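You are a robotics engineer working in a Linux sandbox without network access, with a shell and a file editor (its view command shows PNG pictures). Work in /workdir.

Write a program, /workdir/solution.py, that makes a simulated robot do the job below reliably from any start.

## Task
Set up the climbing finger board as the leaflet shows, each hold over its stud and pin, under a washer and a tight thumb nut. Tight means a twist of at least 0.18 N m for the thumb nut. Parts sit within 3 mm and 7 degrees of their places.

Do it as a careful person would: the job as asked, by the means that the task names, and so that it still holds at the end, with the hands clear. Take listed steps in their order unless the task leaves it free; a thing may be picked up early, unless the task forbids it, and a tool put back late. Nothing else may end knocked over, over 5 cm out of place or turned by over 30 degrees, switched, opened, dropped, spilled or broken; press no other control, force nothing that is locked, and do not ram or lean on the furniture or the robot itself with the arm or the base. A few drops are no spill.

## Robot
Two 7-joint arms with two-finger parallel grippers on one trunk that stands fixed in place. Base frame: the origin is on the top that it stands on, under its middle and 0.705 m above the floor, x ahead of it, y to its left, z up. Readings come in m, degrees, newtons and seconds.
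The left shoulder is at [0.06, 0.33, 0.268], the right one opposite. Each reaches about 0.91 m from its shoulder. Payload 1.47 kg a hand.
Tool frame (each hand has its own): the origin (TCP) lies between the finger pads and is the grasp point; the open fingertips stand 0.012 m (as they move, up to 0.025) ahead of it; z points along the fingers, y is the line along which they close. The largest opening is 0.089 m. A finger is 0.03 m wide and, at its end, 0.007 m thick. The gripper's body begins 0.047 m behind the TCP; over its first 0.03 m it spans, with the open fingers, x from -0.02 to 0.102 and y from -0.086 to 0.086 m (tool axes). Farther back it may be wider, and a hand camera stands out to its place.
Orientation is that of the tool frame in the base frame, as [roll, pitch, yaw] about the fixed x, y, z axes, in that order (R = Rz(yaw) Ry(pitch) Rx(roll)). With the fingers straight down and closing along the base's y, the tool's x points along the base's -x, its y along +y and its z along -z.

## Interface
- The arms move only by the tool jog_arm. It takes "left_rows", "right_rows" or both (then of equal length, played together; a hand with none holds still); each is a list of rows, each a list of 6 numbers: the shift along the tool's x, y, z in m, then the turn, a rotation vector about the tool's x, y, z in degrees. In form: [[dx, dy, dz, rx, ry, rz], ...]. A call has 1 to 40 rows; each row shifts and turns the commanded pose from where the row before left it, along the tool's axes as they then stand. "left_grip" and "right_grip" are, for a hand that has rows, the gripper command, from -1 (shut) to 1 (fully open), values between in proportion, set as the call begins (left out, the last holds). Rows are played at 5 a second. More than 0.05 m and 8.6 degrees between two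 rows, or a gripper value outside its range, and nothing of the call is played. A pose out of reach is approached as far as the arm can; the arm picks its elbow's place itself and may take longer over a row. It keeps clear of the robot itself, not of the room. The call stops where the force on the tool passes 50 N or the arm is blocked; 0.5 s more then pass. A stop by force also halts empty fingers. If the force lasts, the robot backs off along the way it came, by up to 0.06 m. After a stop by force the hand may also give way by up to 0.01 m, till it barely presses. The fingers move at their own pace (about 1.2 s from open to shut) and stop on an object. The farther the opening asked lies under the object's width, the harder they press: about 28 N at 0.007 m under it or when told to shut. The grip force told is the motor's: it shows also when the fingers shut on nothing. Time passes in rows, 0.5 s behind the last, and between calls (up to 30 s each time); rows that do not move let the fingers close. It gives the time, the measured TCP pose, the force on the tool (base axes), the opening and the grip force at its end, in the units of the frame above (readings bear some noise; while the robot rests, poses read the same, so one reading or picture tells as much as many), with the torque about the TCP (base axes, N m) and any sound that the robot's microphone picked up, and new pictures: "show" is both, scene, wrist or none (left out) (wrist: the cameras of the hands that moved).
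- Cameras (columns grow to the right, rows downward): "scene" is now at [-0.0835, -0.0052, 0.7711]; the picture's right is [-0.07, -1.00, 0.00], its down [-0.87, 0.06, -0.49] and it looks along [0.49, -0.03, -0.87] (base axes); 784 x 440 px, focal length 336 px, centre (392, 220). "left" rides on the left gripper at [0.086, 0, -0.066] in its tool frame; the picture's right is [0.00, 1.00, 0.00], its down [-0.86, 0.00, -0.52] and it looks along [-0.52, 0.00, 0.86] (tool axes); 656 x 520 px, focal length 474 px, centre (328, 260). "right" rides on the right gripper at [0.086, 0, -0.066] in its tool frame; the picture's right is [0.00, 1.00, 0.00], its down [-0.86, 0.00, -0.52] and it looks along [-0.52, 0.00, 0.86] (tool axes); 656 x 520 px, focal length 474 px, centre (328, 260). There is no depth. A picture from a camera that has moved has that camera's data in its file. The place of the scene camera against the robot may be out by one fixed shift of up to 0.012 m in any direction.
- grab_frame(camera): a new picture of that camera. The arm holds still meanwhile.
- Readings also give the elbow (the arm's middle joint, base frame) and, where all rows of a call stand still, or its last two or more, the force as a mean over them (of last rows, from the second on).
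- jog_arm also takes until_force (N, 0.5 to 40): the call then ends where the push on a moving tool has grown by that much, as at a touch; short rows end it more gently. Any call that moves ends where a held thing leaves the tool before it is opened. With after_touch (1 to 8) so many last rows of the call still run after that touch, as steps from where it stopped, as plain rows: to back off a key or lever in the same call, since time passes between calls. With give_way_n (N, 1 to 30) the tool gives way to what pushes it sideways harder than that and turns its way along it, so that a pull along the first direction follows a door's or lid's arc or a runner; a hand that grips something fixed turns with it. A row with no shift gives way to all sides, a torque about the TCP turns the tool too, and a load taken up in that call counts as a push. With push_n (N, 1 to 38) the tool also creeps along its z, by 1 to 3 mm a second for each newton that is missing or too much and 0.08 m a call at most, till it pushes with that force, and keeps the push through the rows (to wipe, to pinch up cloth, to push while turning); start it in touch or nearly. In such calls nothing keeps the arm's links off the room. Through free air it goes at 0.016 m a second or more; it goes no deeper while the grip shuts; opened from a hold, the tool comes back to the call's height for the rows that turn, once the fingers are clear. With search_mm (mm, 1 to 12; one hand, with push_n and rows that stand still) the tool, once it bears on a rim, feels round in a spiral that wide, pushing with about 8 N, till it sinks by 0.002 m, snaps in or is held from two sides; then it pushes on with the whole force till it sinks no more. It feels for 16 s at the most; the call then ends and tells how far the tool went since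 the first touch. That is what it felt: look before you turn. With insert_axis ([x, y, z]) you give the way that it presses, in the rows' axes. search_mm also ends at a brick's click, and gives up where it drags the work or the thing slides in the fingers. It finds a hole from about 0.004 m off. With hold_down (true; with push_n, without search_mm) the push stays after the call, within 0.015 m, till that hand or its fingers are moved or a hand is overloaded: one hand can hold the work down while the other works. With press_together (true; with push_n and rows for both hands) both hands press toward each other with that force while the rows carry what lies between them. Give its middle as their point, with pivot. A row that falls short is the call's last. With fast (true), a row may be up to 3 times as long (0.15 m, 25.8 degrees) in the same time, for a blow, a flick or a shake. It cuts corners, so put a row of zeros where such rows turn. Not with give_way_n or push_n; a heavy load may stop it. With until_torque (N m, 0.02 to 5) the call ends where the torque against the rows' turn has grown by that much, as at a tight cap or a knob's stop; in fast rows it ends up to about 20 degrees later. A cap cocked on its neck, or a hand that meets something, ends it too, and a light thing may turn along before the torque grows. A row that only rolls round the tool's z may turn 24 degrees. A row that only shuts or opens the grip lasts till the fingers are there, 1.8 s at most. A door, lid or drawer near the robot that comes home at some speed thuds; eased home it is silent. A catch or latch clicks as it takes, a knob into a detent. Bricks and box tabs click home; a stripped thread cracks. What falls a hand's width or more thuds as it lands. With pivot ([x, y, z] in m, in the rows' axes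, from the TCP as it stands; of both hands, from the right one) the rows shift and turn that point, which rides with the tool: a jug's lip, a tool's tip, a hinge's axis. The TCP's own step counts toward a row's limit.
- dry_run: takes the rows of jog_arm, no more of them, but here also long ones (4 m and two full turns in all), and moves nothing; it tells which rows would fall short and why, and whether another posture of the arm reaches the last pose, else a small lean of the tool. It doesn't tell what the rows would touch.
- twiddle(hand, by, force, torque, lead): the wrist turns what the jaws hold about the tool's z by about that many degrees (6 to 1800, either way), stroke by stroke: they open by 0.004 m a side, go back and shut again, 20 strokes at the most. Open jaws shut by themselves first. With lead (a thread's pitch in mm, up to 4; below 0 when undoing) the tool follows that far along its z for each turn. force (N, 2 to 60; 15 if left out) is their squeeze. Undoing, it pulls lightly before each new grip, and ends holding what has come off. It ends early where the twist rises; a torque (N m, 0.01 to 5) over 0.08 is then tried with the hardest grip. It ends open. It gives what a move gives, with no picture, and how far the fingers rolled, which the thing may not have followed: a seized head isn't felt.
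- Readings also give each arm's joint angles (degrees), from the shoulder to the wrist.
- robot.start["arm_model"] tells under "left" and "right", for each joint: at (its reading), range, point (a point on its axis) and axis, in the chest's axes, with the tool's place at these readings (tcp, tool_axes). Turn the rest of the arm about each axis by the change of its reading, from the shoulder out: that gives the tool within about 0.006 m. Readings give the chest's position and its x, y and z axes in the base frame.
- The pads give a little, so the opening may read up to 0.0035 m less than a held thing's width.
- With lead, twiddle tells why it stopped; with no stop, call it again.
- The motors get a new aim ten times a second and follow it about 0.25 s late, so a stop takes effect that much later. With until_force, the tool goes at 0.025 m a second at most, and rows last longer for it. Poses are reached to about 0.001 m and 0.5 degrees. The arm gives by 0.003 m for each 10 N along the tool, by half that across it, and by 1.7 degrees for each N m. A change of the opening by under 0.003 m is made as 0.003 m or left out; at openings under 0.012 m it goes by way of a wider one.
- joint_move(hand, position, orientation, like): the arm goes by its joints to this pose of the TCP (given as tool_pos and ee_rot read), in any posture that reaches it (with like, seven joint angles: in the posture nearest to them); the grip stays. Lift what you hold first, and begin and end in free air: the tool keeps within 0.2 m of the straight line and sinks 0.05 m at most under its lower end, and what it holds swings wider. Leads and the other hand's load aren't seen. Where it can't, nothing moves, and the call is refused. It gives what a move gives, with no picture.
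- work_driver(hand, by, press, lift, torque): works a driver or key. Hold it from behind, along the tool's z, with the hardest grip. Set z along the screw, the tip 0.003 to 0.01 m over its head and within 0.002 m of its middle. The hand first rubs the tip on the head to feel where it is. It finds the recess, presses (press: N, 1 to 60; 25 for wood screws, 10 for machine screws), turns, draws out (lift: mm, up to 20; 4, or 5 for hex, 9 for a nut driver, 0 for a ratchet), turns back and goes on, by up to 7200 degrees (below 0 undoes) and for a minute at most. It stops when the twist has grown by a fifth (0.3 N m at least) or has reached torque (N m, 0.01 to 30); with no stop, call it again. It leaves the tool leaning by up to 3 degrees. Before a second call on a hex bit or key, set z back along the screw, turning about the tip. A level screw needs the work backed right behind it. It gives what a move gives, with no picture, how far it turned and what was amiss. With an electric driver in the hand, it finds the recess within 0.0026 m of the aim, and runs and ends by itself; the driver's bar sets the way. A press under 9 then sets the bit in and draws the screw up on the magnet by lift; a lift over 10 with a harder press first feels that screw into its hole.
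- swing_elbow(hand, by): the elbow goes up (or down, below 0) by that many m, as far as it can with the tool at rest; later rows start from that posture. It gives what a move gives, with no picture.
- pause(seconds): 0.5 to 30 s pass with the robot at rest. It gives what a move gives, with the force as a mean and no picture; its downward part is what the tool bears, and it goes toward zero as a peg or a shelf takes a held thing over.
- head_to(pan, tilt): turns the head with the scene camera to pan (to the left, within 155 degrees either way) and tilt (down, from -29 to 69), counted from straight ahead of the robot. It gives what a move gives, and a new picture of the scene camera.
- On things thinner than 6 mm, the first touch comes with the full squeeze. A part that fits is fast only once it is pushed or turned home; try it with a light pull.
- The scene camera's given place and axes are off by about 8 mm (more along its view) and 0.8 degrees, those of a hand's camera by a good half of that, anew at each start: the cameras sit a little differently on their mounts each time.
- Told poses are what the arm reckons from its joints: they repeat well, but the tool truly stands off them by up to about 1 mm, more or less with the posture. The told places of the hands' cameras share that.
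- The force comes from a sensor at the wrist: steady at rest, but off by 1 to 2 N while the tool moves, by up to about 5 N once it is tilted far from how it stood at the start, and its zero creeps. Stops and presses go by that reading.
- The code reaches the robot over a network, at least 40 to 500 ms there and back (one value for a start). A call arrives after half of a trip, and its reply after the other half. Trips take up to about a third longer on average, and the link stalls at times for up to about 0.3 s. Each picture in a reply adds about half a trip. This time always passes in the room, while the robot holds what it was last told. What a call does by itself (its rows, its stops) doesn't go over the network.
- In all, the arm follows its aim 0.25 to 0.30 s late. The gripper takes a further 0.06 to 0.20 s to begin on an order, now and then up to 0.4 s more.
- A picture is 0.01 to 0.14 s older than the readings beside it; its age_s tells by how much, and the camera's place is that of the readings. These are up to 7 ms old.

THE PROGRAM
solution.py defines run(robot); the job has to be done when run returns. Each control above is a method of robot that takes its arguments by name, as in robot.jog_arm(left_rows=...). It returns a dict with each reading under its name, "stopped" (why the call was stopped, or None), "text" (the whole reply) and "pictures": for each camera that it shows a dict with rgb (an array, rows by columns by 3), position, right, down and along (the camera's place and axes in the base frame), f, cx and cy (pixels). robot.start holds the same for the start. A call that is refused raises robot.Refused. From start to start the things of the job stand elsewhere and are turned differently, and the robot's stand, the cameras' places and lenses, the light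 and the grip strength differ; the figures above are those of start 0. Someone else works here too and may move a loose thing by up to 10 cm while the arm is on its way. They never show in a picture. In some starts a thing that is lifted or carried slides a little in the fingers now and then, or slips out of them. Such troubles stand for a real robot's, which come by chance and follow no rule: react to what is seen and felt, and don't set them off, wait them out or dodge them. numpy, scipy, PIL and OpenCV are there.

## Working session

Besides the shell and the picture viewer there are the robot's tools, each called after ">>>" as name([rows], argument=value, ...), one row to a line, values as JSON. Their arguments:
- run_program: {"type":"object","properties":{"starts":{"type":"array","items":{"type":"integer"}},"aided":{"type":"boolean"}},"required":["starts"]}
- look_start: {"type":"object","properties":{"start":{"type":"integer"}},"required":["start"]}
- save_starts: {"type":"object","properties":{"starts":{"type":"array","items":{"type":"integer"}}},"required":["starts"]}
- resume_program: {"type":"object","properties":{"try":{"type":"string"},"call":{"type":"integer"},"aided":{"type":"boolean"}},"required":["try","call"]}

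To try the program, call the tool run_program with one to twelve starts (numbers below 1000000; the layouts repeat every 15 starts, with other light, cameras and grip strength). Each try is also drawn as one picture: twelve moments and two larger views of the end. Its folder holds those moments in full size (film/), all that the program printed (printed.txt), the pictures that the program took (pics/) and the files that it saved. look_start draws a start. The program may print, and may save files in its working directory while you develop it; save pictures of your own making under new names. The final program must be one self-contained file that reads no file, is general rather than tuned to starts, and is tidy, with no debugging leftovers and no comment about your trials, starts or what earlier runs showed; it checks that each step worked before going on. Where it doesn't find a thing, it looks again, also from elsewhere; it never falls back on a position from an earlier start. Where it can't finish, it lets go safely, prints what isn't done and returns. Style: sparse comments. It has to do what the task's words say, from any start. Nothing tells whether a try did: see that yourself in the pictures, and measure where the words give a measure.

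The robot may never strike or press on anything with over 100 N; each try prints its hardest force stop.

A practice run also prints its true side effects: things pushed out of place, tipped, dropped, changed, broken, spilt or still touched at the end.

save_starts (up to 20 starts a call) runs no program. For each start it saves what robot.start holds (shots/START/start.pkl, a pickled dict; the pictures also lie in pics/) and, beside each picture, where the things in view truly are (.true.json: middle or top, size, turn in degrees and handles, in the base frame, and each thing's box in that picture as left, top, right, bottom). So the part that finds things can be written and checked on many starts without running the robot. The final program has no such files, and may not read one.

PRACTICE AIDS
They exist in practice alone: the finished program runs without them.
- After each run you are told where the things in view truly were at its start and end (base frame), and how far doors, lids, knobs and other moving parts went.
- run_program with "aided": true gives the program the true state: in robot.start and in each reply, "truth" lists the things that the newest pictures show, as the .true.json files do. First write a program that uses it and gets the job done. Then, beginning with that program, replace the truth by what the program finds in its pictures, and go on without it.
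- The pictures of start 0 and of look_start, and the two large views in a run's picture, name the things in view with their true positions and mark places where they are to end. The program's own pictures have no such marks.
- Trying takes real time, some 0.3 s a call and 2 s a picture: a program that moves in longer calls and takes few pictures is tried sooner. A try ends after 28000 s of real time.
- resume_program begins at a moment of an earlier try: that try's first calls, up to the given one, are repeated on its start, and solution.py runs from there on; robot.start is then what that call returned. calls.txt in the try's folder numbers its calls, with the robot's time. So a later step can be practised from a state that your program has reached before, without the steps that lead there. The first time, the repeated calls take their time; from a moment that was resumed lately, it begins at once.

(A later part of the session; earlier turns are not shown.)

```bash
cd /workdir; cat src/a_geom.py src/c_shapes.py src/f_room.py
```

```text
"""Sets up the climbing finger board as its leaflet shows."""
from dataclasses import dataclass, field
from functools import lru_cache

import cv2
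import numpy as np
from scipy import ndimage
from scipy.spatial import ConvexHull, cKDTree
from scipy.spatial.transform import Rotation

MM = 0.001
UP = np.array([0.0, 0.0, 1.0])


class Trouble(Exception):
    """A step went wrong in a way that a fresh attempt may mend."""


class Refusal(Trouble):
    """A move was not made at all."""


class Lost(Trouble):
    """A part cannot be found or reached."""


# ---------------------------------------------------------------- geometry

def turn(axis, degrees):
    """Rotation about a coordinate axis; takes arrays of angles."""
    a = np.radians(degrees)
    i, j = (axis + 1) % 3, (axis + 2) % 3
    R = np.zeros(np.shape(a) + (3, 3))
    R[..., axis, axis] = 1
    R[..., i, i] = R[..., j, j] = np.cos(a)
    R[..., j, i] = np.sin(a)
    R[..., i, j] = -np.sin(a)
    return R


def pose(R=None, p=(0, 0, 0)):
    T = np.eye(4)
    if R is not None:
        T[:3, :3] = R
    T[:3, 3] = p
    return T


def flat_pose(x, y, z, yaw=0.0):
    return pose(turn(2, yaw), (x, y, z))


def levelled(T):
    """The pose on the table's top that has the place and heading of T."""
    return flat_pose(*T[:2, 3], 0, heading(T[:, 0]))


def inv(T):
    return pose(T[:3, :3].T, -T[:3, :3].T @ T[:3, 3])


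def apply(T, points):
    return np.asarray(points) @ T[:3, :3].T + T[:3, 3]


def shifted(T, by):
    return pose(T[:3, :3], T[:3, 3] + by)


def nudged(T, x):
    """T shifted by x[:3] and turned about its origin by the rotation vector x[3:], in its parent's axes."""
    return pose(cv2.Rodrigues(np.asarray(x[3:6], float))[0] @ T[:3, :3], T[:3, 3] + x[:3])


def rotvec(R):
    return Rotation.from_matrix(R).as_rotvec()


def unit(v):
    return v / np.maximum(np.linalg.norm(v, axis=-1, keepdims=True), 1e-12)


def angle_between(a, b):
    return np.degrees(np.arccos(np.clip(unit(a) @ unit(b), -1, 1)))


def turn_between(A, B):
    return np.degrees(np.arccos(np.clip((np.sum(A[:3, :3] * B[:3, :3]) - 1) / 2, -1, 1)))


def distance(A, B):
    return np.linalg.norm(A[:3, 3] - B[:3, 3])


def heading(v):
    return np.degrees(np.arctan2(v[1], v[0]))


def wrapped(degrees):
    return (degrees + 180) % 360 - 180


def swing(a, b):
    """The least rotation that takes direction a to direction b."""
    axis = np.cross(a, b) + (1e-12, 0, 0)
    return cv2.Rodrigues(axis / np.linalg.norm(axis) * np.radians(angle_between(a, b)))[0]


def hand_down(yaw, lean=0.0):
    """Tool axes with the camera's side heading yaw; a positive lean swings the fingers toward that side."""
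    return turn(2, yaw) @ turn(0, 180) @ turn(1, lean)


def circle(radius, count, centre=(0, 0, 0)):
    a = (np.arange(count) + 0.5) * 2 * np.pi / count
    return np.c_[radius * np.cos(a), radius * np.sin(a), 0 * a] + centre


def rigid_fit(model, seen):
    """Flat pose that lays the model's points on the seen ones, and each point's miss."""
    a, b = model[:, 0] + 1j * model[:, 1], seen[:, 0] + 1j * seen[:, 1]
    spin = np.exp(1j * np.angle(np.vdot(a - a.mean(), b - b.mean())))
    shift = b.mean() - spin * a.mean()
    return flat_pose(shift.real, shift.imag, 0, np.degrees(np.angle(spin))), np.abs(spin * a + shift - b)


# ---------------------------------------------------------------- shapes (given in mm)

def lathe(profile, outline=circle(1, 36), at=(0, 0, 0)):
    """Vertices of an outline stacked at each (scale, height) of the profile."""
    return (np.vstack([outline * scale + UP * z for scale, z in profile]) + at) * MM


def block(x, y, z):
    return np.array([(a, b, c) for a in x for b in y for c in z]) * MM


def pebble(top, terms):
    """A hold's body from the scale of its flat top and the cosine terms of its outline's radius."""
    ring = circle(1, 48)
    radius = np.cos(np.outer(np.arctan2(ring[:, 1], ring[:, 0]), range(len(terms)))) @ terms
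    taper = [(1 - (1 - top) * share, z) for share, z in ((0, 3), (0, 8), (0.085, 12), (0.46, 18), (1, 22))]
    return lathe([(0.977, 0)] + taper, ring * radius[:, None])


@dataclass(eq=False)
class Shape:
    """Convex bodies with chamfered holes (x, y, radius, chamfer) through them, and smaller shapes fixed on them."""
    name: str
    colour: str
    bodies: list
    holes: list = field(default_factory=list)
    posts: list = field(default_factory=list)
    round: bool = False
    reversible: bool = False
    shiny: bool = False

    def __post_init__(self):
        self.points = np.vstack(self.bodies)
        self.height = self.points[:, 2].max()
        self.middle = (self.points.min(0) + self.points.max(0)) / 2
        self.size = np.linalg.norm(self.points - self.middle, axis=1).max()

    def half_turn(self, axis):
        return pose(turn(axis, 180), self.middle) @ pose(p=-self.middle)

    def outline(self, eye, spacing):
        """Points of the silhouette seen from the eye, with the normals of their tangent planes."""
        axes = swing(UP, self.middle - eye)

        def flat(points):
            seen = (points - eye) @ axes
            return (seen[:, :2] / seen[:, 2:] * 1000).astype(np.float32)

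        hulls = [body[cv2.convexHull(flat(body), returnPoints=False)[:, 0]] for body in self.bodies]
        found = []
        for hull in hulls:
            sides = np.roll(hull, -1, 0) - hull
            ends = np.cumsum(np.linalg.norm(sides, axis=1))
            along = np.arange(spacing / 2, ends[-1], spacing)
            k = np.searchsorted(ends, along)
            P = hull[k] + sides[k] - unit(sides[k]) * (ends[k] - along)[:, None]
            N = unit(np.cross(sides[k], P - eye))
            shown = np.ones(len(P), bool)
            for other in hulls:
                if other is not hull:
                    walls = np.cross(np.roll(other, -1, 0) - other, other - eye)
                    shown &= ((P - eye) @ walls.T).max(1) > 0
            found.append((P[shown], N[shown]))
        return found

    def rims(self, eye, spacing):
        """Like outline, for the visible rims of the holes."""
        face, inward = (self.height, -1) if eye[2] > self.height else (0.0, 1)
        found = []
        for x, y, radius, chamfer in np.array(self.holes) * MM:
            centre = np.array([x, y, face])
            if (eye[2] - face) * -inward < 0.3 * np.linalg.norm(eye - centre):
                continue
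            out = circle(1, int(max(2 * np.pi * radius / spacing, 16)))
            P = centre + out * radius + UP * inward * chamfer
            through = P + (eye - P) * (chamfer / np.abs(eye[2] - P[:, 2:]))
            behind = np.linalg.norm(through - centre, axis=1) > radius + chamfer
            P[behind] = centre + out[behind] * (radius + chamfer)
            N = unit(np.cross(np.cross(UP, out), P - eye))
            found.append((P, N * np.sign((N * out).sum(1))[:, None]))
        return found

    def brim(self, eye, spacing):
        """Like outline, for the near edge of a shiny disc's face, which shows better than its silhouette."""
        radius, face = self.points[:, 0].max() - 0.25 * MM, self.height * (eye[2] > self.height)
        out = circle(1, int(2 * np.pi * radius / spacing) + 8)
        P = out * radius + UP * face
        near = (out * unit(eye - P)).sum(1) > 0.3
        N = unit(np.cross(np.cross(UP, out), P - eye))
        return P[near], (N * np.sign((N * out).sum(1))[:, None])[near]

    def edges(self, eye, spacing):
        """Groups of edge points with their normals and what lies inside them."""
        found = [(*edge, self.colour) for edge in self.outline(eye, spacing)] if self.colour else []
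        found += [(*edge, "bore" if self.shiny else "hole") for edge in self.rims(eye, spacing / 2)]
        found += [(*self.brim(eye, spacing), "any")] if self.shiny else []
        return found + [edge for post in self.posts for edge in post.edges(eye, spacing)]


def post(profile, x, y, colour="post", holes=()):
    return Shape("post", colour, [lathe(profile, circle(1, 20), (x, y, 0))], list(holes))


BOARD_TOP, DOWEL_TOP, STUD_TOP = 26 * MM, 38 * MM, 66 * MM
PEG_HOLES = [(x, y) for y in (-34, -80) for x in (-40, 0, 40)]
STUDS = [(-112, 50, 90), (112, 55, 180), (-112, -58, 0), (112, -50, -90)]    # with the heading of the pin
DOWEL_ROWS = (78, 26)
PIN_OFFSET, DOWEL_OFFSET = 21, 28
BOARD = Shape("board", None, [block((-160, 160), (-110, 110), (0, 26))], [(x, y, 13, 1.5) for x, y in PEG_HOLES],
              [post([(4, 26), (4, 65), (3, 66)], x, y) for x, y, _ in STUDS]
              + [post([(2.5, 26), (2.5, 33.7), (1, 35.3)], *(x, y) + PIN_OFFSET * turn(2, a)[:2, 0])
                 for x, y, a in STUDS]
              + [post([(4, 26), (4, 37), (3, 38)], x, y) for y in DOWEL_ROWS for x in (-DOWEL_OFFSET, DOWEL_OFFSET)])

PEDESTALS = [(x, -123, 16) for x in (-87.5, -29.2, 29.2, 87.5)]
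MAT = Shape("mat", "any", [block((-121, 121), (-168.5, 168.5), (0, 8.5))])
TRAY = Shape("tray", "any", MAT.bodies, posts=(
    [post([(18, 9), (18, 17)], x, 82, None, [(x, 82, 13, 0)]) for x in (-75, 0, 75)]
    + [post([(radius, 9), (radius, top)], x, y, None)
       for x, y, z in PEDESTALS for radius, top in ((7.5, z), (3.5, z + 8))]))
LEAFLET = Shape("leaflet", "white",
                [np.array([(x, y, z) for x in (-210, 210) for y, z in ((0, 5.5), (151, 265))]) * MM])

HOLD_FORMS = {
    "red": (0.72, (30.68, 4.9, 2.93, 3.4, 0.91, 0.42, 0.51)),
    "blue": (0.7, (30.02, 4.3, 7.19, 1.92, 1.5, 0.57, 0.38)),
    "yellow": (0.78, (29.15, 7.66, 2.65, 0.44, 0.3, -0.16, -0.12)),
    "green": (0.71, (29.19, 1.77, 8.95, 1.88, 2.21, 1.2, 0.76)),
}
HOLDS = {colour: Shape(f"{colour} hold", colour, [pebble(*form)], [(0, 0, 4.5, 1), (PIN_OFFSET, 0, 3, 1)])
         for colour, form in HOLD_FORMS.items()}
RUNGS = {colour: Shape(f"{colour} rung", colour, [block((-46, 46), (-12, 12), (0, height))],
                       [(-DOWEL_OFFSET, 0, 4.5, 1), (DOWEL_OFFSET, 0, 4.5, 1)], reversible=True)
         for colour, height in (("dark", 20), ("pale", 14))}
WASHER = Shape("washer", "any", [lathe([(10.45, 0), (10.87, 0.4), (10.87, 3.6), (10.45, 4)])], [(0, 0, 5.15, 0)],
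               round=True, reversible=True, shiny=True)
NUT = Shape("thumb nut", "black",
            [lathe([(14.2, 4.5), (14.7, 5), (14.7, 15.5), (14.4, 16)], circle(1, 6) @ turn(2, a)) for a in (0, 30)]
            + [lathe([(8, 0), (8.5, 0.5), (8.5, 5)])], [(0, 0, 4.5, 0)], round=True)
PEG = Shape("peg", "purple", [lathe([(10.9, 0), (12.4, 1.5), (12.4, 68.5), (10.9, 70)])], round=True, reversible=True)


# ---------------------------------------------------------------- obstacles

LEAFLET_SIDE = np.array([[-0.003, 0.0], [0.149, 0.265], [0.193, 0.0]])    # foot, top edge and heel
LEAFLET_HALF_WIDTH = 0.213
MAST = [((0, 0, 0), (0, 0, .07), .05), ((-.05, 0, .115), (.05, 0, .115), .035),
        ((0, 0, .11), (-.16, 0, .74), .03), ((-.16, 0, .78), (-.08, 0, .78), .11)]
ARM_FOOT = [post([(67, 0), (67, 14)], 0, 0), post([(49, 0), (49, 200)], 0, 0)]
CLUTTER_HEIGHT = 0.23
PARTS_HEIGHT = 0.085
COMPASS = turn(2, np.arange(0, 360, 22.5))[:, :2, 0]


def to_segment(points, a, b):
    t = np.clip((points - a) @ (b - a) / ((b - a) @ (b - a)), 0, 1)
    return np.linalg.norm(points - a - t[..., None] * (b - a), axis=-1)


class Solid:
    """A prism around a shape."""

    def __init__(self, shape, T):
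        self.back = inv(T)
        self.walls = (shape.points[:, :2] @ COMPASS.T).max(0)
        self.low, self.high = shape.points[:, 2].min(), shape.height
        points = apply(T, shape.points)
        self.box = points.min(0) - 0.005, points.max(0) + 0.005

    def beside(self, points):
        return (apply(self.back, points)[..., :2] @ COMPASS.T - self.walls).max(-1)

    def gap(self, points):
        z, side = points @ self.back[2, :3] + self.back[2, 3], self.beside(points)
        cap = np.maximum(z - self.high, self.low - z)
        return np.hypot(np.maximum(side, 0), np.maximum(cap, 0)) + np.minimum(np.maximum(side, cap), 0)


class Part:
    def __init__(self, shape, T):
        self.shape = shape
        self.placed = self.doubted = self.moved = self.studied = self.tightened = False
        self.failures = []    # tool poses of the grasps that came to nothing
        self.sought = None    # the pose around which it was last looked for in vain
        self.move(T)

    def move(self, T):
        self.pose, self.solid, self.middle = T, Solid(self.shape, T), apply(T, self.shape.middle)


class Room:
    """What is known of the bench. Until the leaflet is found, nothing under its height counts as free."""

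    def __init__(self):
        self.board = self.leaflet = None
        self.trays = {}    # the mat or tray at each hand's end of the board, with its pose
        self.slabs, self.posts, self.feet, self.parts = [], [], [], []

    def set_board(self, T):
        for part in self.parts:
            if part.placed:
                part.move(T @ inv(self.board) @ part.pose)
        self.board, panels = T, [(BOARD, T), *self.trays.values()]
        self.slabs = [Solid(*panel) for panel in panels]
        self.posts = [Solid(post, place) for shape, place in panels for post in shape.posts]

    def set_tray(self, hand, shape, T):
        self.trays[hand] = shape, T
        self.set_board(self.board)

    def on_board(self, point):
        return self.slabs[0].beside(point) < 0

    def in_hole(self, shape, T):
        """Whether a part at T is a peg that stands or leans in one of the board's holes."""
        foot = apply(inv(self.board), T[:3, 3])
        off = np.linalg.norm(np.array(PEG_HOLES) * MM - foot[:2], axis=1).min()
        return shape is PEG and T[2, 2] > 0.7 and off < 9 * MM and 0 < foot[2] < BOARD_TOP + 3 * MM

    def leaflet_gap(self, points):
        if self.leaflet is None:
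            return np.ones(points.shape[:-1])
        p = apply(inv(self.leaflet), points)
        foot, top, heel = LEAFLET_SIDE
        side = np.minimum(to_segment(p[..., 1:], foot, top), to_segment(p[..., 1:], top, heel))
        side = np.where(p[..., 2] < np.interp(p[..., 1], *LEAFLET_SIDE.T), 0, side)
        return np.hypot(side, np.maximum(np.abs(p[..., 0]) - LEAFLET_HALF_WIDTH, 0))

    def clearance(self, points):
        """Distance to the camera mast and the leaflet's stand."""
        mast = np.min([to_segment(points, np.array(a), np.array(b)) - r for a, b, r in MAST], 0)
        return np.minimum(mast, self.leaflet_gap(points))

    def headroom(self, points):
        """Distance to the unknown things that may stand away from the board, the mat and the tray."""
        if self.leaflet is None:
            return points[..., 2] - LEAFLET_SIDE[1, 1]
        gap = points[..., 2] - CLUTTER_HEIGHT
        low = gap < 0.08
        inside = 0.14 - np.min([slab.beside(points[low]) for slab in self.slabs], 0)
        gap[low] = np.hypot(np.maximum(inside, 0), np.maximum(gap[low], 0))
        return gap

    def gap(self, points, solids, horizon):
        """Distance to the nearest of the solids, up to the horizon."""
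        flat = points.reshape(-1, 3)
        gap, low, high = np.full(len(flat), horizon), flat.min(0) - horizon, flat.max(0) + horizon
        for solid in solids:
            if (solid.box[0] < high).all() and (solid.box[1] > low).all():
                near = ((flat > solid.box[0] - horizon) & (flat < solid.box[1] + horizon)).all(1)
                gap[near] = np.minimum(gap[near], solid.gap(flat[near]))
        return gap.reshape(points.shape[:-1])

    def things(self, but=None):
        return self.posts + self.feet + [part.solid for part in self.parts if part is not but]

    def settled(self, shape, T):
        """T moved onto the surface that the part all but rests on."""
        tops = [top for kind, place in self.trays.values() if kind is TRAY
                for top in apply(place, np.array(PEDESTALS) * MM)]
        for top in tops if shape is WASHER and T[2, 2] > 0.95 else ():
            off = T[:3, 3] - top
            if np.linalg.norm(off[:2]) < 7 * MM and abs(off[2]) < 14 * MM:
                return pose(p=top + np.clip(off, -1.2 * MM, 1.2 * MM) * (1, 1, 0))
        points = apply(T, shape.points)
        gap = min(points[:, 2].min(), self.gap(points, self.slabs, 0.02).min())
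        return shifted(T, -UP * gap) if -6 * MM < gap < 3.5 * MM and not self.in_hole(shape, T) else T

    def bears(self, part):
        """Whether a part could be lying there: on something, and not inside anything."""
        if self.in_hole(part.shape, part.pose):
            return True
        points = apply(part.pose, np.vstack([part.shape.points, (part.shape.points + part.shape.middle) / 2]))
        others = [p.solid for p in self.parts if not p.doubted]
        under = min(points[:, 2].min(), self.gap(points, self.slabs + self.posts + others, 0.02).min())
        sunk = min(points[:, 2].min(), self.gap(points, self.slabs, 0.02).min())
        return under < 5 * MM and sunk > -3 * MM and self.clearance(part.middle) > 4 * MM

    def hand_gaps(self, T, openings, but):
        """How far the hand stays from the surfaces under it and from the things around it."""
        points = apply(T, np.vstack([finger_points(round(w, 3)) for w in openings] + [BODY_POINTS]))
        low = points[points[:, 2] < 0.1]
        tall = self.clearance(points[::17]).min() - 2 * MM
        if tall < 0.02:
            tall = self.clearance(points[::2]).min() - 2 * MM
        if not len(low):
            return 0.02, tall
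        return (min(low[:, 2].min(), self.gap(low, self.slabs, 0.01).min()),
                min(tall, self.gap(low, self.things(but), 0.01).min()))


class Assembly:
    """The board with the rungs and holds on it, to be fitted as one shape; all parts hide what is behind them."""
    middle = BOARD.middle
    corners = BOARD.points[BOARD.points[:, 2] > 0][[0, 1, 3, 2, 0]]

    def __init__(self, room):
        self.room = room
        self.pieces = [(BOARD, np.eye(4), None)] + [(part.shape, inv(room.board) @ part.pose, part)
                                                    for part in room.parts if part.placed and not part.shape.round]

    def border(self, eye, spacing):
        for a, b in zip(self.corners, self.corners[1:]):
            P = beads(a, b, 3 * spacing)[1:-1]
            yield P, unit(np.cross(eye - P, b - a)), "any"

    def edges(self, eye, spacing):
        steps, found = np.arange(0.002, 0.11, 0.004), []
        for shape, T, part in self.pieces:
            others = [other.solid for other in self.room.parts if other is not part]
            groups = shape.edges(apply(inv(T), eye), spacing) + ([] if part else list(self.border(eye, spacing)))
            for P, N, inside in groups:
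                if len(P):
                    P = apply(T, P)
                    rays = apply(self.room.board, P[:, None] + unit(eye - P)[:, None] * steps[:, None])
                    shown = (self.room.gap(rays, others, 2 * MM) > np.minimum(0.15 * steps - MM, 1.5 * MM)).all(1)
                    found.append((P[shown], N[shown] @ T[:3, :3].T, inside))
        return found


def lattice(corners, spacing):
    """Points on the faces of a six-sided body, whose eight corners are given as by block."""
    c = corners.reshape(2, 2, 2, 3)
    counts = [int(np.linalg.norm(np.diff(c, axis=k), axis=-1).max() / spacing) + 2 for k in range(3)]
    a, b, d = (np.linspace((1, 0), (0, 1), n) for n in counts)
    shell = np.ones(counts, bool)
    shell[1:-1, 1:-1, 1:-1] = False
    return np.einsum("ai,bj,dk,ijkn->abdn", a, b, d, c)[shell]


@lru_cache(None)
def finger_points(opening):
    return np.vstack([lattice(piece, 0.0045 if k % 4 < 2 else 0.009) for k, piece in enumerate(finger_bodies(opening))])


BODY_POINTS = np.vstack([lattice(piece, 0.011) for piece in (
    np.vstack([block((-22, 26), (-53, 53), (-45,)), block((-40, 38), (-50, 50), (-150,))]),
    block((-59, -30), (-17, 17), (-123, -79)),
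    np.vstack([block((20, 35), (-6, 6), (-125,)), block((72, 92), (-6, 6), (-88,))]),
    block((-17, 17), (-16, 16), (-17, 17)) @ turn(1, CAMERA_TILT) + (0.092, 0, -0.078))])
```

```bash
cd /workdir; cat src/i_plan.py
```

```text
# ---------------------------------------------------------------- choosing a grasp

MOST_SLANT = 69    # of the tool against the plumb line


@dataclass(eq=False)
class Pinch:
    """A line through a part, in its own frame, along which the fingers can close."""
    centre: np.ndarray
    axes: np.ndarray    # of the tool, before it leans
    width: float
    depths: tuple    # how far past the line the fingertips may reach, in mm, best first
    cost: float = 0.0

    def tool(self, lean, aside, depth):
        offset = (-aside * MM, 0, depth * MM - tip_reach(self.width))
        return pose(self.axes @ turn(1, lean), self.centre) @ pose(p=offset)


@lru_cache(None)
def pinches(shape):
    middle = shape.middle
    if shape is WASHER:
        return [Pinch(middle, hand_down(yaw), 22 * MM, (4.5, 3, 1.4)) for yaw in range(0, 360, 30)]
    if shape is NUT:
        return ([Pinch(UP * 10 * MM, hand_down(yaw + off_flat), 28.4 * MM, (6.5, 4.5, 3, 1), 0.15 * abs(off_flat))
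                 for off_flat in (0, -10, 10) for yaw in range(15, 360, 30)]
                + [Pinch(middle, turn(0, side), shape.height, (7, 3), 1) for side in (90, -90)])
    if shape is PEG:
        return [Pinch(UP * z * MM, hand_down(yaw), 25 * MM, (10, 7, 4.5), cost)
                for yaw in range(0, 360, 30) for z, cost in ((56, 0), (63, 0.4), (46, 0.4))]
    if shape in RUNGS.values():
        depth = middle[2] / MM
        return [pinch for yaw in (0, 180) for x in (0, -12, 12, -24, 24, -36, 36) for pinch in (
            Pinch(middle + (x * MM, 0, 0), hand_down(yaw), 24 * MM, (depth - 3, depth / 2 - 1), abs(x) * 0.03),
            *(Pinch(middle + (x * MM, side * 9 * MM, 0), turn(0, -90 * side) @ hand_down(yaw), shape.height, (4,),
                    1 + abs(x) * 0.03) for side in (-1, 1)))]
    ring, found = shape.points[np.isclose(shape.points[:, 2], 8 * MM)], []
    for yaw in range(0, 360, 10):
        R = hand_down(yaw)
        a, b = (np.average(ring, 0, np.exp(side * ring @ R[:, 1] / (0.3 * MM))) for side in (1, -1))
        width, skew = np.ptp(ring @ R[:, 1]), angle_between(a - b, R[:, 1])
        if skew < 9 and width < 83 * MM:
            cost = 0.08 * skew + 0.03 * (width / MM - 50) + 0.5 * max(width / MM - 74, 0)
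            found.append(Pinch((a + b) / 2 - UP * MM, R, width, (4.8, 3.2), cost))
    return found


def approach(T):
    """The way by which the fingers leave a part without rubbing it."""
    return unit(UP - T[:3, 1] * T[2, 1])


@dataclass(eq=False)
class Plan:
    arm: Arm
    part: Part
    tool: np.ndarray    # in the part's frame
    width: float
    opening: float    # for the way down to the part
    goal: np.ndarray    # of the part
    release: float    # opening at the goal
    cost: float
    mounts: bool = False


def fingertips(T, width):
    return apply(T, block((-15, 15), (-width / 2 / MM - 6, width / 2 / MM + 6), (tip_reach(width) / MM,)))


def rounded(T, step):
    return np.round(np.r_[T[:3, :3].ravel() * 20, T[:3, 3] / step] + 0.13).astype(int).tobytes()


class Planner:
    """Looks for the easiest way for one arm to take a part from where it lies to one of several goals.

    At a stretch it searches more finely, and takes the part with the very tips of the fingers.
    """

    def __init__(self, room, arm, part, stretch=False):
        self.room, self.arm, self.part, self.stretch = room, arm, part, stretch
        self.tightness, self.strains, self.in_range = {}, {}, {}

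    def room_for(self, T, width, plays):
        """The cost of the tightness around the hand at T, and the opening to come or go with."""
        key = rounded(T, 0.3 * MM), width, plays
        if key in self.tightness:
            return self.tightness[key]
        tips, best = fingertips(T, width), (np.inf, None)
        clear = min(tips[:, 2].min(), self.room.gap(tips, self.room.slabs, 0.01).min()) > 0.4 * MM
        for k, play in enumerate(plays if clear else ()):
            opening = min(width + play * MM, FULL_OPENING)
            surface, things = self.room.hand_gaps(T, (width, opening), self.part)
            for by in (0.012, 0.025, 0.045) if min(surface, things) > 0.4 * MM else ():
                things = min(things, self.room.hand_gaps(shifted(T, approach(T) * by), (opening,), self.part)[1])
            cost = 0.3 * k + 0.4 * max(2 - surface / MM, 0) + 0.15 * max(4 - things / MM, 0)
            if surface > 0.4 * MM and things > 0.8 * MM and cost < best[0]:
                best = cost, opening
            if best[0] < 0.3 * (k + 1):
                break
        self.tightness[key] = best
        return best

    def strain(self, T, grip=None):
        """The cost of the arm's posture for coming straight down to T."""
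        key = rounded(T, 0.003 if self.stretch and grip is None else 0.03)
        if key not in self.strains:
            above = self.arm.raised(T, None if grip is None else self.part, grip)
            self.strains[key] = self.arm.best_posture(above, [T])[1]
        return self.strains[key]

    def reachable(self, T):
        key = rounded(T, 0.015)
        if key not in self.in_range:
            self.in_range[key] = (angle_between(T[:3, 2], -UP) < MOST_SLANT
                                  and len(self.arm.kin.postures(shifted(T, UP * 0.04))) > 0)
        return self.in_range[key]

    def arrival(self, tool, width, goals):
        """The best of the goals, each given as (cost, pose), with its whole cost and the opening to leave with."""
        options = []
        for cost, goal in goals:
            T = goal @ tool
            if len(options) < 5 and self.reachable(T):
                tight, opening = self.room_for(T, width, (10, 6))
                if tight < np.inf and self.strain(T, inv(tool)) < np.inf:
                    options.append((cost + tight + self.strain(T, inv(tool)), goal, opening))
                    if options[-1][0] < cost + 0.8:
                        break
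        return min(options, key=lambda option: option[0], default=(np.inf, None, None))

    def search(self, goals_for, mounts=False, limit=np.inf):
        """goals_for(tool, width, start) lists the goals for a grasp of the part that lies at start."""
        shape, T = self.part.shape, self.part.pose
        if shape in (WASHER, PEG) and T[2, 2] < 0.99:
            T = T @ pose(turn(2, heading(T[2, :3])))
        candidates = []
        for start in [T, T @ shape.half_turn(0)][:1 + shape.reversible]:
            for pinch in pinches(shape):
                for lean in [*range(-180, 180, 5 if self.stretch else 10), 67]:
                    R = start[:3, :3] @ pinch.axes @ turn(1, lean)
                    slant, off_axis = angle_between(R[:, 2], -UP), angle_between(R[:, 2], -start[:3, 2])
                    if slant < MOST_SLANT and not (mounts and off_axis > MOST_SLANT) and abs(R[2, 1]) < 0.5:
                        failed = sum(turn_between(R, failure) < 25 for failure in self.part.failures)
                        cost = pinch.cost + 0.02 * (off_axis + slant) + 3 * abs(R[2, 1]) + 1.5 * failed
                        candidates.append((cost + 0.001 * turn_between(R, self.arm.tcp), start, pinch, lean))
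        best, found = None, 0
        for cost, start, pinch, lean in sorted(candidates, key=lambda c: c[0]):
            if cost + 0.6 + 0.15 * found > limit:
                break
            depths = pinch.depths[-1:] if self.stretch else pinch.depths
            if not self.reachable(start @ pinch.tool(lean, 0, depths[0])):
                continue
            shallow = 0.6 + len(self.part.failures)
            shifts = sorted((0.05 * abs(aside) + 0.2 * (pinch.depths[0] - depth) + shallow * (depth < 2), aside, depth)
                            for aside in (0, -5, 5, -10, 10) for depth in depths)
            tried = 0
            for extra, aside, depth in shifts:
                tool = pinch.tool(lean, aside, depth)
                if cost + extra + 0.6 > limit or tried > 2:
                    break
                tight, opening = self.room_for(start @ tool, pinch.width, (14, 9, 5))
                if cost + extra + tight + 0.6 >= limit:
                    continue
                total = cost + extra + tight + self.strain(start @ tool)
                if total + 0.3 >= limit:
                    break
                tried += 1
                more, goal, release = self.arrival(tool, pinch.width, goals_for(tool, pinch.width, start))
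                found += more < np.inf
                if total + more < limit:
                    limit, back = total + more, inv(self.part.pose) @ start
                    best = Plan(self.arm, self.part, back @ tool, pinch.width, opening, goal @ inv(back), release,
                                limit, mounts)
        return best

    def direct(self, target, limit=np.inf):
        """A plan that ends with the part at its place on the board; a washer is let go a little above it."""
        shape = self.part.shape
        target = shifted(self.room.board @ target, UP * NUT_START * (shape is NUT))

        def goals(tool, width, start):
            if not shape.round:
                return [(0, target @ flat_pose(0, 0, 0, yaw)) for yaw in (0, 180)[:1 + shape.reversible]]
            now, then = heading((start @ tool)[:, 1]), heading((target @ tool)[:, 1])
            drop = max(3.5 * MM - fingertips(tool, width)[:, 2].min(), 2 * MM) if shape is WASHER else 0
            return [(max(drop - 6 * MM, 0) * 300, target @ flat_pose(0, 0, drop, yaw - then))
                    for yaw in sorted(range(0, 360, 30), key=lambda yaw: abs(wrapped(yaw - now))) if drop < 10 * MM]

        return self.search(goals, True, limit)

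    def spots(self, away_from, count=5):
        """Free places near the middle of the bench; on the board itself only for want of better."""
        room, shape = self.room, self.part.shape
        size = shape.size if shape is PEG else np.linalg.norm((shape.points - shape.middle)[:, :2], axis=1).max()
        holes = apply(room.board, np.c_[PEG_HOLES, np.zeros(6)] * MM)[:, :2]
        steps, places = np.arange(-0.16, 0.161, 0.01), []
        for slab in room.slabs:
            grid = apply(inv(slab.back), [(x, y, slab.high) for x in steps for y in steps])
            places.append(grid[slab.beside(grid) < -size - 0.012])
        places = np.vstack(places)
        free = np.minimum(room.gap(places + UP * 5 * MM, room.things(self.part), 0.09), room.clearance(places) - 0.04)
        free = np.minimum(free, cKDTree(holes).query(places[:, :2])[0] - 0.005) - size
        cost = np.linalg.norm(places - room.board[:3, 3], axis=1) + 12 * np.maximum(0.04 - free, 0)
        cost[places[:, 2] > BOARD_TOP / 2] += np.inf if shape is PEG or away_from is not None else 0.3
        cost[free < 0.006] = np.inf
        if away_from is not None:
            cost[np.linalg.norm(places - away_from, axis=1) < 0.13] = np.inf
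        spots = []
        while len(spots) < count and cost.min() < np.inf:
            spots.append(places[cost.argmin()])
            cost[np.linalg.norm(places - spots[-1], axis=1) < 0.08] = np.inf
        return spots

    def resting_goals(self, tilts, away_from=None):
        """A lister of goals on free spots, with the part's axis at one of the tilts, given as (cost, degrees)."""
        shape, spots = self.part.shape, self.spots(away_from)

        def goals(tool, width, start):
            axis, found = start[:3, 2], []
            toward = axis if axis[2] > -0.9 else -(start @ tool)[:3, 2] + 0.05 * (start @ tool)[:3, 0]
            for cost, tilt in tilts:
                R = swing(axis, turn(2, heading(toward)) @ turn(1, tilt) @ UP) @ start[:3, :3]
                own, tips = (-((p - shape.middle) @ R[2]).min() for p in (shape.points, fingertips(tool, width)))
                drop = max(tips + MM - own, 0.5 * MM)
                if angle_between(R @ tool[:3, 2], -UP) < MOST_SLANT and drop < 8 * MM:
                    found += [(cost + 0.2 * k + 400 * drop,
                               pose(turn(2, yaw) @ R, spot + UP * (own + drop)) @ pose(p=-shape.middle))
                              for k, spot in enumerate(spots) for yaw in (0, 45, -45, 90, -90, 135, -135, 180)]
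            return found

        return goals

    def aside(self, tilts, away_from=None, limit=np.inf):
        """A plan that sets the part down on a free spot, for a better grasp or to be out of the way."""
        return self.search(self.resting_goals(tilts, away_from), False, limit)

    def unload(self):
        """A plan that sets down the part that the arm holds."""
        arm, tool = self.arm, inv(self.arm.grip)
        for tilts in (righting_tilts(self.part.shape), [(0, 90)]):
            goals = self.resting_goals(tilts)(tool, arm.opening, arm.tcp @ arm.grip)
            cost, goal, release = self.arrival(tool, arm.opening, goals)
            if goal is not None:
                return Plan(arm, self.part, tool, arm.opening, release, goal, release, cost)
        return None


def righting_tilts(shape):
    """Tilts from which a part that is let go comes to stand upright, each with its cost."""
    return [(0, 0)] if shape is PEG else [(0, 0), (1, 15), (2, 25)] + [(3, 35), (4, 45)] * (shape is not NUT)
```

```bash
cd /workdir; cat src/j_job.py
```

```text
# ---------------------------------------------------------------- doing the job

PITCH = 1.25    # mm
TIGHT = 0.27    # N m
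SQUEEZE = 10 * MM
ATTEMPTS = 12


def entry_level(shape):
    """The height at which a part first meets what it goes on or into."""
    return BOARD_TOP if shape is PEG else DOWEL_TOP if shape in RUNGS.values() else STUD_TOP


def lined_up(shape, T, goal):
    """The goal; for a round part that is at T, with the spin that it has."""
    return pose(swing(T[:3, 2], goal[:3, 2]) @ T[:3, :3], goal[:3, 3]) if shape.round else goal


def sits_at(shape, T, goal):
    """Whether a part at T is at the goal; a nut may be anywhere on its thread."""
    off = inv(goal) @ T
    turned = angle_between(off[:3, 2], UP) if shape.round else turn_between(off, np.eye(4))
    if shape.reversible:
        turned = min(turned, 180 - turned)
    x, y, z = apply(off, shape.middle) - shape.middle
    return turned < 6 and np.hypot(x, y) < 2.7 * MM and -2.5 * MM < z < 2.5 * MM + NUT_START * (shape is NUT)


def seen_at(shape, goal, views):
    """The part's pose, if the pictures show such a part at the goal."""
    guesses = [goal @ flat_pose(0, 0, 0, spin) for spin in ((0, 10, 20) if shape is NUT else (0,))]
    tilt = 0.5 if shape in RUNGS.values() else 3
    found = best_fit(shape, guesses, views, doubts=(2, 2, 2, tilt, tilt, 10), reaches=(8, 5, 3, 2))
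    note('seen_at', shape.name, show(inv(goal) @ found.pose), 'sc %.2f h %.2f seen %.2f' % (found.score, found.holes, found.seen))  #D
    near = np.abs(apply(found.pose, shape.middle) - apply(goal, shape.middle))[2] < 2.5 * MM
    return found.pose if found.score > 0.5 and near and sits_at(shape, found.pose, goal) else None


class Job(Bench):
    def __init__(self, robot):
        super().__init__(robot)
        self.done = {}    # the part of each finished step

    def on_board(self, part):
        return self.room.on_board(part.middle)

    def plan_with(self, parts, make):
        """The best plan that make(planner, limit) gives for one of the parts, with the nearer arm if it can."""
        nearest = self.nearest_arm(parts[0].middle)
        for arm in (nearest, nearest.other):
            arm.other.park()
            best = None
            for stretch, good_enough in ((False, 4), (True, 7.5)):
                for part in parts:
                    if not best or best.cost > good_enough:
                        best = make(Planner(self.room, arm, part, stretch), best.cost if best else np.inf) or best
            if best:
                return best
        return None

    def plan_aside(self, parts, away_from=None):
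        """A plan that sets one of the parts down upright or, as a step toward that, on its side."""
        def make(planner, limit):
            on_side = (25 if planner.part.moved else 5, 90)
            return planner.aside(righting_tilts(planner.part.shape) + [on_side], away_from, limit)

        return self.plan_with(parts, make)

    def choose(self, shape, target):
        """The next move toward the target: straight there, by way of a better grasp, or to clear the way."""
        others = [part for kind in STOCK if kind is not shape for part in self.loose(kind)]
        for stray in filter(self.on_board, others):
            plan = self.plan_aside([stray], apply(self.room.board, target[:3, 3]))
            if plan:
                return plan
        reach = lambda part: np.linalg.norm(self.nearest_arm(part.middle).kin.shoulder[:2] - part.middle[:2])
        parts = sorted(self.loose(shape),
                       key=lambda part: reach(part) - 0.3 * abs(part.pose[2, 2]) + 0.1 * len(part.failures))
        for group in filter(None, (list(filter(self.on_board, parts)), parts)):
            plan = self.plan_with(group, lambda planner, limit: planner.direct(target, limit))
            if plan and not plan.part.moved:
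                planner = Planner(self.room, plan.arm, plan.part)
                plan = planner.aside(righting_tilts(shape), limit=plan.cost - 2.5) or plan
            plan = plan or self.plan_aside(group)
            if plan:
                return plan
        crowding = [(other.solid.gap(part.middle) - 0.6 * other.middle[2], other, part)
                    for part in parts for other in others + parts if other is not part and part.studied]
        for gap, other, part in sorted(crowding, key=lambda entry: entry[0]):
            plan = gap < 0.07 and self.plan_aside([other], part.middle)
            if plan:
                return plan
        for part in parts:
            part.doubted = part.studied = True
        raise Trouble(f"no grasp reaches the {shape.name}")

    def look_past_pegs(self, arm):
        """A picture without the places where a peg in the board could be taken for the one that is handled."""
        view = arm.look()
        for part in self.room.parts:
            if part.placed and part.shape is PEG:
                view.cover(PEG.bodies, part.pose)
        return view

    def track(self, part, views):
        """Refines the part's pose from close by, and checks that the last picture still shows it there."""
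        shape = part.shape
        found = refit(shape, part.pose, views, (3, 3, 0.6, 6, 6, 8), (12, 8, 5, 3, 2))
        last = fit(shape, found.pose, views[-1:], (0.5, 0.5, 0.5, 2, 2, 2), reaches=(3, 2))
        moved = np.linalg.norm(apply(found.pose, shape.middle) - part.middle)
        note('track', part.shape.name, show(found.pose), 'sc %.2f h %.2f seen %.2f last %.2f moved %.1f turn %.1f' % (found.score, found.holes, found.seen, last.score, moved * 1e3, turn_between(found.pose, part.pose)))  #D
        if last.score < 0.33 or moved > (5 if found.convincing else 2.5) * MM:
            raise Trouble(f"the {shape.name} is not where it was")
        part.move(lined_up(shape, part.pose, found.pose) if shape in (WASHER, PEG) else found.pose)

    def pick(self, plan):
        arm, part = plan.arm, plan.part
        self.take_turn(arm)
        planned, middle = part.pose @ plan.tool, part.middle
        arm.go(arm.raised(planned), [planned])
        hemmed_in, views = arm.elbow_gap(planned) < 0.02, []

        def aim():
            """Close to the leaflet the tool is only shifted, as a slight turn can throw the elbow about."""
            views.append(arm.look())
            self.track(part, views)
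            return shifted(planned, part.middle - middle) if hemmed_in else part.pose @ plan.tool

        T = aim()
        top = apply(part.pose, part.shape.points)[:, 2].max()
        near = shifted(T, approach(T) * (top + 6 * MM - fingertips(T, plan.width)[:, 2].min()))
        arm.must_jog(near, step=0.005, opening=plan.opening, until_force=6)
        T, unloaded = aim(), arm.force
        way = approach(T) * distance(T, near)
        arm.must_jog(shifted(T, way), T, step=0.003, until_force=6)
        arm.set_opening(plan.width - SQUEEZE)
        note('closed %.1f of %.1f' % (arm.opening * 1e3, plan.width * 1e3), 'F', arm.force, show(inv(T) @ arm.tcp))  #D
        if not -5 * MM < arm.opening - plan.width < 3 * MM:
            arm.set_opening(plan.opening)
            raise Trouble(f"the fingers missed the {part.shape.name}")
        gripped = arm.tcp
        if self.room.in_hole(part.shape, part.pose):
            way = part.pose[:3, 2] * 0.025
        arm.load, arm.grip = part, pose(p=(inv(gripped) @ T)[:3, 3] * (1, 0, 1)) @ inv(plan.tool)
        for _ in range(3):
            if arm.jog(shifted(gripped, way), step=0.003, until_force=6) or unloaded[2] - arm.force[2] > 3:
                break
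        note('lifted', arm.force - unloaded)  #D
        if unloaded[2] - arm.force[2] > 3 or distance(arm.tcp, gripped) < 5 * MM:
            arm.jog(gripped, step=0.003)
            self.let_go(arm, plan.opening)
            raise Trouble(f"the {part.shape.name} does not come free")
        arm.rise()

    def sight_load(self, arm, view):
        """Sees how the part sits in the fingers, where it may have slid, most likely downward."""
        shape, up, across = arm.load.shape, approach(arm.tcp), arm.tcp[:3, 1]
        axes, spin = np.c_[np.cross(across, up), across, up], 1 if shape.round else 4
        held, back = arm.tcp @ arm.grip @ pose(p=shape.middle), pose(p=-shape.middle)
        slides = [nudged(held, np.r_[axes @ (x, 0, z) * MM, across * np.radians(tilt)]) @ back
                  for x, z in ((0, 0), (0, -3), (0, -7), (-5, 0), (5, 0)) for tilt in (-12, 0, 12)]
        fits = [fit(shape, held @ back, [view], (1, 0.4, 0.5, 1, 3, spin), axes)]
        fits += [fit(shape, T, [view], (0.5, 0.4, 2, 1.5, 8, spin), axes) for T in slides]

        def belief(found):
            x, _, z = (apply(found.pose, shape.middle) - held[:3, 3]) @ axes / MM
            return found.merit - 0.05 * abs(x) - max(0.04 * z, -0.012 * z) - 0.003 * turn_between(found.pose, held)

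        found = max(fits, key=lambda f: belief(f) + 0.03 * (f is fits[0]))
        for f in {fits[0]: 0, found: 0}: note('in hand', shape.name, (apply(f.pose, shape.middle) - held[:3, 3]) @ axes * 1e3, np.degrees(rotvec(f.pose[:3, :3] @ held[:3, :3].T)) @ axes, 'sc %.2f h %.2f seen %.2f open %.1f' % (f.score, f.holes, f.seen, arm.opening * 1e3))  #D
        if found.convincing or found is fits[0] and found.score > 0.4:
            arm.grip = inv(arm.tcp) @ found.pose
        arm.load.move(arm.tcp @ arm.grip)

    def tool_for(self, arm, goal, above=0.0):
        return shifted(lined_up(arm.load.shape, arm.tcp @ arm.grip, goal), UP * above) @ inv(arm.grip)

    def bring(self, plan, above):
        """Carries the part to about that height over its goal."""
        arm, T = plan.arm, plan.goal @ plan.tool
        arm.go(arm.raised(T, arm.load, arm.grip), [T])
        if not arm.jog(shifted(T, UP * above), step=0.005, until_force=4):
            arm.must_jog(shifted(arm.tcp, UP * 0.006))

    def let_go(self, arm, opening):
        part, arm.load = arm.load, None
        part.move(arm.tcp @ arm.grip)
        part.doubted = True
        arm.set_opening(opening)
        arm.must_jog(shifted(arm.tcp, approach(arm.tcp) * 0.03), step=0.006)

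    def set_aside(self, plan):
        arm = plan.arm
        self.bring(plan, 0.012)
        self.sight_load(arm, arm.look())
        arm.jog(self.tool_for(arm, plan.goal, 0.012), until_force=4)
        arm.jog(self.tool_for(arm, plan.goal, -2 * MM), step=0.0012, until_force=3)
        plan.part.moved = True
        self.let_go(arm, plan.release)

    def feel_way(self, arm, free_force, free_torque):
        """Leans lightly on what the part has met and yields to the push of the chamfers. Returns whether it sank."""
        shape, top, square = arm.load.shape, arm.tcp[2, 3], 0
        firm = 2 if shape is WASHER else 3.5
        for _ in range(14):
            push, lever = arm.force - free_force, apply(arm.tcp @ arm.grip, shape.middle) - arm.tcp[:3, 3]
            sideways = np.linalg.norm(push[:2])
            twist = 0 if shape.round else (arm.torque - free_torque - np.cross(lever, push))[2]
            note('feel', push, 'tw %.3f' % twist, (arm.tcp @ arm.grip)[:3, 3] * 1e3)  #D
            if top - arm.tcp[2, 3] > 2.5 * MM and push[2] < firm:
                return True
            square += push[2] > firm and sideways < 0.2 * push[2] and abs(twist) < 0.02
            if square > 2:
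                break
            shift = np.r_[push[:2] * min(0.5, 0.8 / (sideways + 0.01)), np.clip(0.5 * (push[2] - 1.5 * firm), -0.8, 1)]
            spin = np.radians(np.clip(8 * twist, -0.7, 0.7)) * UP
            arm.play([nudged(arm.tcp, np.r_[shift * MM - np.cross(spin, lever), spin])], rest=3)
        return False

    def press_home(self, arm, level):
        """Pushes the part straight down to the level, feeling its way in where it catches."""
        washer = arm.load.shape is WASHER
        arm.play([], rest=3)
        free, left = (arm.force, arm.torque), lambda: (arm.tcp @ arm.grip)[2, 3] - level
        for _ in range(4):
            arm.jog(shifted(arm.tcp, -UP * (left() + 2 * MM * (not washer))), step=0.0016,
                    until_force=2.5 if washer else 5)
            note('left %.1f' % (left() * 1e3), 'F', arm.force, show(arm.tcp @ arm.grip))  #D
            if left() < 2 * MM or not self.feel_way(arm, *free):
                break
        return left() < 3.2 * MM

    def mount(self, plan):
        arm, shape, room = plan.arm, plan.part.shape, self.room
        place = inv(room.board) @ plan.goal
        above = entry_level(shape) - apply(place, shape.points)[:, 2].min() + 4 * MM
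        self.bring(plan, above)
        for ahead, aside in ((0, 0), (2.2, 0), (-2.2, 0), (0, 0), (0, 2.2), (0, -2.2), (4.2, 0), (-4.2, 0)):
            view = self.look_past_pegs(arm)
            self.sight_load(arm, view)
            self.follow_board([view])
            across = unit(arm.tcp[:3, 1] * (1, 1, 0))
            goal = shifted(room.board @ place, (np.cross(across, UP) * ahead + across * aside) * MM)
            if self.board_doubted:
                raise Trouble("the finger board is not where it was")
            if min(room.hand_gaps(self.tool_for(arm, room.board @ place), (arm.opening,), arm.load)) < -1.5 * MM:
                raise Trouble(f"the {shape.name} has slid too far in the fingers")
            for _ in range(2):
                if distance(arm.tcp, self.tool_for(arm, goal, above)) > 0.5 * MM:
                    arm.play([self.tool_for(arm, goal, above)], step=0.002, rest=1, until_force=6)
            note('aimed', show(inv(shifted(goal, UP * above)) @ arm.tcp @ arm.grip))  #D
            start = arm.tcp
            if self.press_home(arm, goal[2, 3]) and (shape is not WASHER or self.still_level(arm)):
                return self.let_go(arm, plan.release)
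            arm.must_jog(shifted(arm.tcp, UP * (start[2, 3] - arm.tcp[2, 3])), step=0.004)
        raise Trouble(f"the {shape.name} does not go home")

    def still_level(self, arm):
        """A washer that met the stud with its face has been tipped in the fingers."""
        found = fit(WASHER, arm.tcp @ arm.grip, [arm.look()], (1, 1, 1, 3, 3, 1), reaches=(6, 4, 2.5, 2))
        note('level', show(inv(arm.tcp @ arm.grip) @ found.pose), 'sc %.2f h %.2f' % (found.score, found.holes))  #D
        return found.score > 0.5

    def confirm(self, arm, shape, target):
        """The part's pose if the hand's camera shows it at its place on the board while the hand rises."""
        views = [self.look_past_pegs(arm)]
        arm.rise()
        views.append(self.look_past_pegs(arm))
        self.follow_board(views)
        return seen_at(shape, self.room.board @ target, views)

    def straddle(self, nut, target):
        """Sets open fingers beside two flats of a nut, with the arm free to turn it; returns that arm.

        The elbow wanders while the wrist turns, so the arm that stands farther from the leaflet comes first.
        """
        def way(arm, pinch):
            T = nut.pose @ pinch.tool(0, 0, pinch.depths[0])
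            then = [T @ pose(turn(2, roll)) for roll in (0, 60, 120, 180, 210)]
            return arm.best_posture(arm.raised(T), then)[1], then

        for arm in sorted(self.arms, key=lambda arm: -self.room.leaflet_gap(arm.kin.shoulder)):
            arm.other.park()
            arm.rise()
            cost, then = min((way(arm, pinch) for pinch in pinches(NUT)[:12]), key=lambda option: option[0])
            if cost < np.inf:
                arm.go(arm.raised(then[0]), then)
                height = nut.pose[2, 3] - (self.room.board @ target)[2, 3]
                self.follow_board([arm.look()])
                off = (self.room.board @ target)[:3, 3] + UP * min(height, NUT_START) - nut.pose[:3, 3]
                nut.move(shifted(nut.pose, off))
                arm.must_jog(shifted(then[0], off), step=0.005, opening=0.044, until_force=6)
                note('straddle', arm.hand, arm.q, show(arm.tcp), off * 1e3)  #D
                return arm
        raise Trouble("no arm can turn the thumb nut")

    def twist(self, arm, by):
        """Turns the nut between the fingers; returns how far, and whether it stopped at the full torque."""
        rolled = arm.call("twiddle", hand=arm.hand, by=by, lead=PITCH, torque=TIGHT)["fingers rolled"] or 0
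        return rolled, "torque asked for" in (arm.stopped or "")

    def screw(self, nut, target):
        """Turns a nut down its stud; returns whether it is tight on its washer."""
        arm = self.straddle(nut, target)
        seat = self.room.board @ target
        grip, turned, tight = inv(arm.tcp) @ nut.pose, 0.0, False
        needed = (nut.pose[2, 3] - seat[2, 3]) / MM / PITCH * 360
        while not tight and turned < needed + 1200:
            rolled, stalled = self.twist(arm, 600)
            turned += max(rolled, 30)
            if stalled:
                rolled, stalled = self.twist(arm, 120)
                turned, tight = turned + rolled, stalled and rolled < 60
            nut.move(lined_up(NUT, arm.tcp @ grip, shifted(seat, UP * max(needed - turned, 0) / 360 * PITCH * MM)))
            note('turned %.0f of %.0f' % (turned, needed), arm.q, 'gap %.1f' % (arm.gaps(arm.q[None], True)[0] * 1e3), show(arm.tcp))  #D
            if not tight and arm.gaps(arm.q[None], True)[0] < 0.012:
                break
        jammed = tight and turned < needed - 800
        if jammed:
            arm.call("twiddle", hand=arm.hand, by=-max(turned, 90), lead=-PITCH, force=40)
            arm.set_opening(0.044)
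        arm.must_jog(shifted(arm.tcp, UP * 0.03), step=0.006)
        seen, again = self.confirm(arm, NUT, target) is not None, nut.tightened
        nut.tightened = tight and not jammed
        return nut.tightened and (seen or again)

    def recover(self):
        """Empties the hands and takes them out from among the parts."""
        for arm in self.arms:
            for _ in range(3):
                try:
                    arm.rise()
                    plan = arm.load and Planner(self.room, arm, arm.load).unload()
                    if plan:
                        self.set_aside(plan)
                    if not arm.load:
                        break
                except Trouble as trouble:
                    note('RECOVER', trouble)  #D
                    continue
            if arm.load:
                arm.jog(shifted(arm.tcp, -UP * arm.tcp[2, 3]), step=0.004, until_force=4)
                self.let_go(arm, arm.opening + 8 * MM)

    def fetch(self, shape, target):
        """Makes one move toward the target; returns the part if it is then seen there."""
        plan = self.choose(shape, target)
        arm, part, grasp = plan.arm, plan.part, plan.part.pose @ plan.tool
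        note('PLAN', part.shape.name, plan.mounts, arm.hand, 'cost %.1f' % plan.cost, show(grasp), '->', show(plan.goal @ plan.tool), 'open %.0f' % (plan.opening * 1e3))  #D
        try:
            self.pick(plan)
            if not plan.mounts:
                return self.set_aside(plan)
            self.mount(plan)
        except Trouble:
            part.doubted = True
            part.failures.append(grasp)
            raise
        T = self.confirm(arm, shape, shifted(target, UP * NUT_START * (shape is NUT)))
        if T is None:
            return None
        part.move(T)
        return part

    def attempt(self, shape, target):
        """Returns the part once it is at the target for good."""
        self.find_doubted()
        self.seek(shape)
        there = [part for part in self.loose(shape) if sits_at(shape, part.pose, self.room.board @ target)]
        part = there[0] if there else self.fetch(shape, target)
        if not part:
            return None
        if shape is NUT:
            part.move(lined_up(NUT, part.pose, flat_pose(*part.pose[:3, 3])))
            part.doubted = True
            if not self.screw(part, target):
                return None
        part.move(lined_up(shape, flat_pose(0, 0, 0, heading(part.pose[:, 0])), self.room.board @ target))
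        part.placed, part.doubted = True, False
        return part

    def persist(self, action, attempts):
        """The action's first result, or None; the hands are cleared after each attempt that goes wrong."""
        for left in reversed(range(attempts)):
            try:
                result = action()
            except Trouble as trouble:
                note('TROUBLE', trouble)  #D
                if isinstance(trouble, Lost) or not left:
                    raise
                self.recover()
                continue
            if result:
                return result
        return None

    def do_step(self, k):
        shape, target = self.steps[k]
        part = self.persist(lambda: self.attempt(shape, target), ATTEMPTS)
        if not part:
            raise Lost(f"the {shape.name} could not be put in place")
        self.done[k] = part

    def inspect(self):
        """Looks the board over, and reopens the step of each rung or peg that is not seen at its place."""
        views = self.persist(self.survey_board, 3)
        for k, part in list(self.done.items()):
            if (part.shape is PEG or part.shape in RUNGS.values()) and seen_at(part.shape, part.pose, views) is None:
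                part.placed, part.doubted = False, True
                del self.done[k]

    def build(self):
        for k in range(len(self.steps)):
            if k not in self.done:
                save_state(self, f'state{k}.pkl'); note('STEP', k)  #D
                self.do_step(k)

    def work(self):
        self.persist(self.survey, 3)
        self.build()
        self.inspect()
        self.build()

    def withdraw(self):
        self.recover()
        for arm in self.arms:
            arm.park()

    def undone(self):
        if not self.steps:
            return "the whole set-up"
        left = [shape.name for k, (shape, _) in enumerate(self.steps) if k not in self.done]
        return ", ".join(left) or "the last check"


def run(robot):
    job = Job(robot)
    try:
        job.work()
    except Exception as trouble:
        print(f"Stopped: {trouble}. Not done: {job.undone()}.")
        import traceback; note(traceback.format_exc())  #D
    try:
        job.withdraw()
    except Trouble as trouble:
        print(f"The arms are not parked: {trouble}.")
    save_state(job)  #D
```

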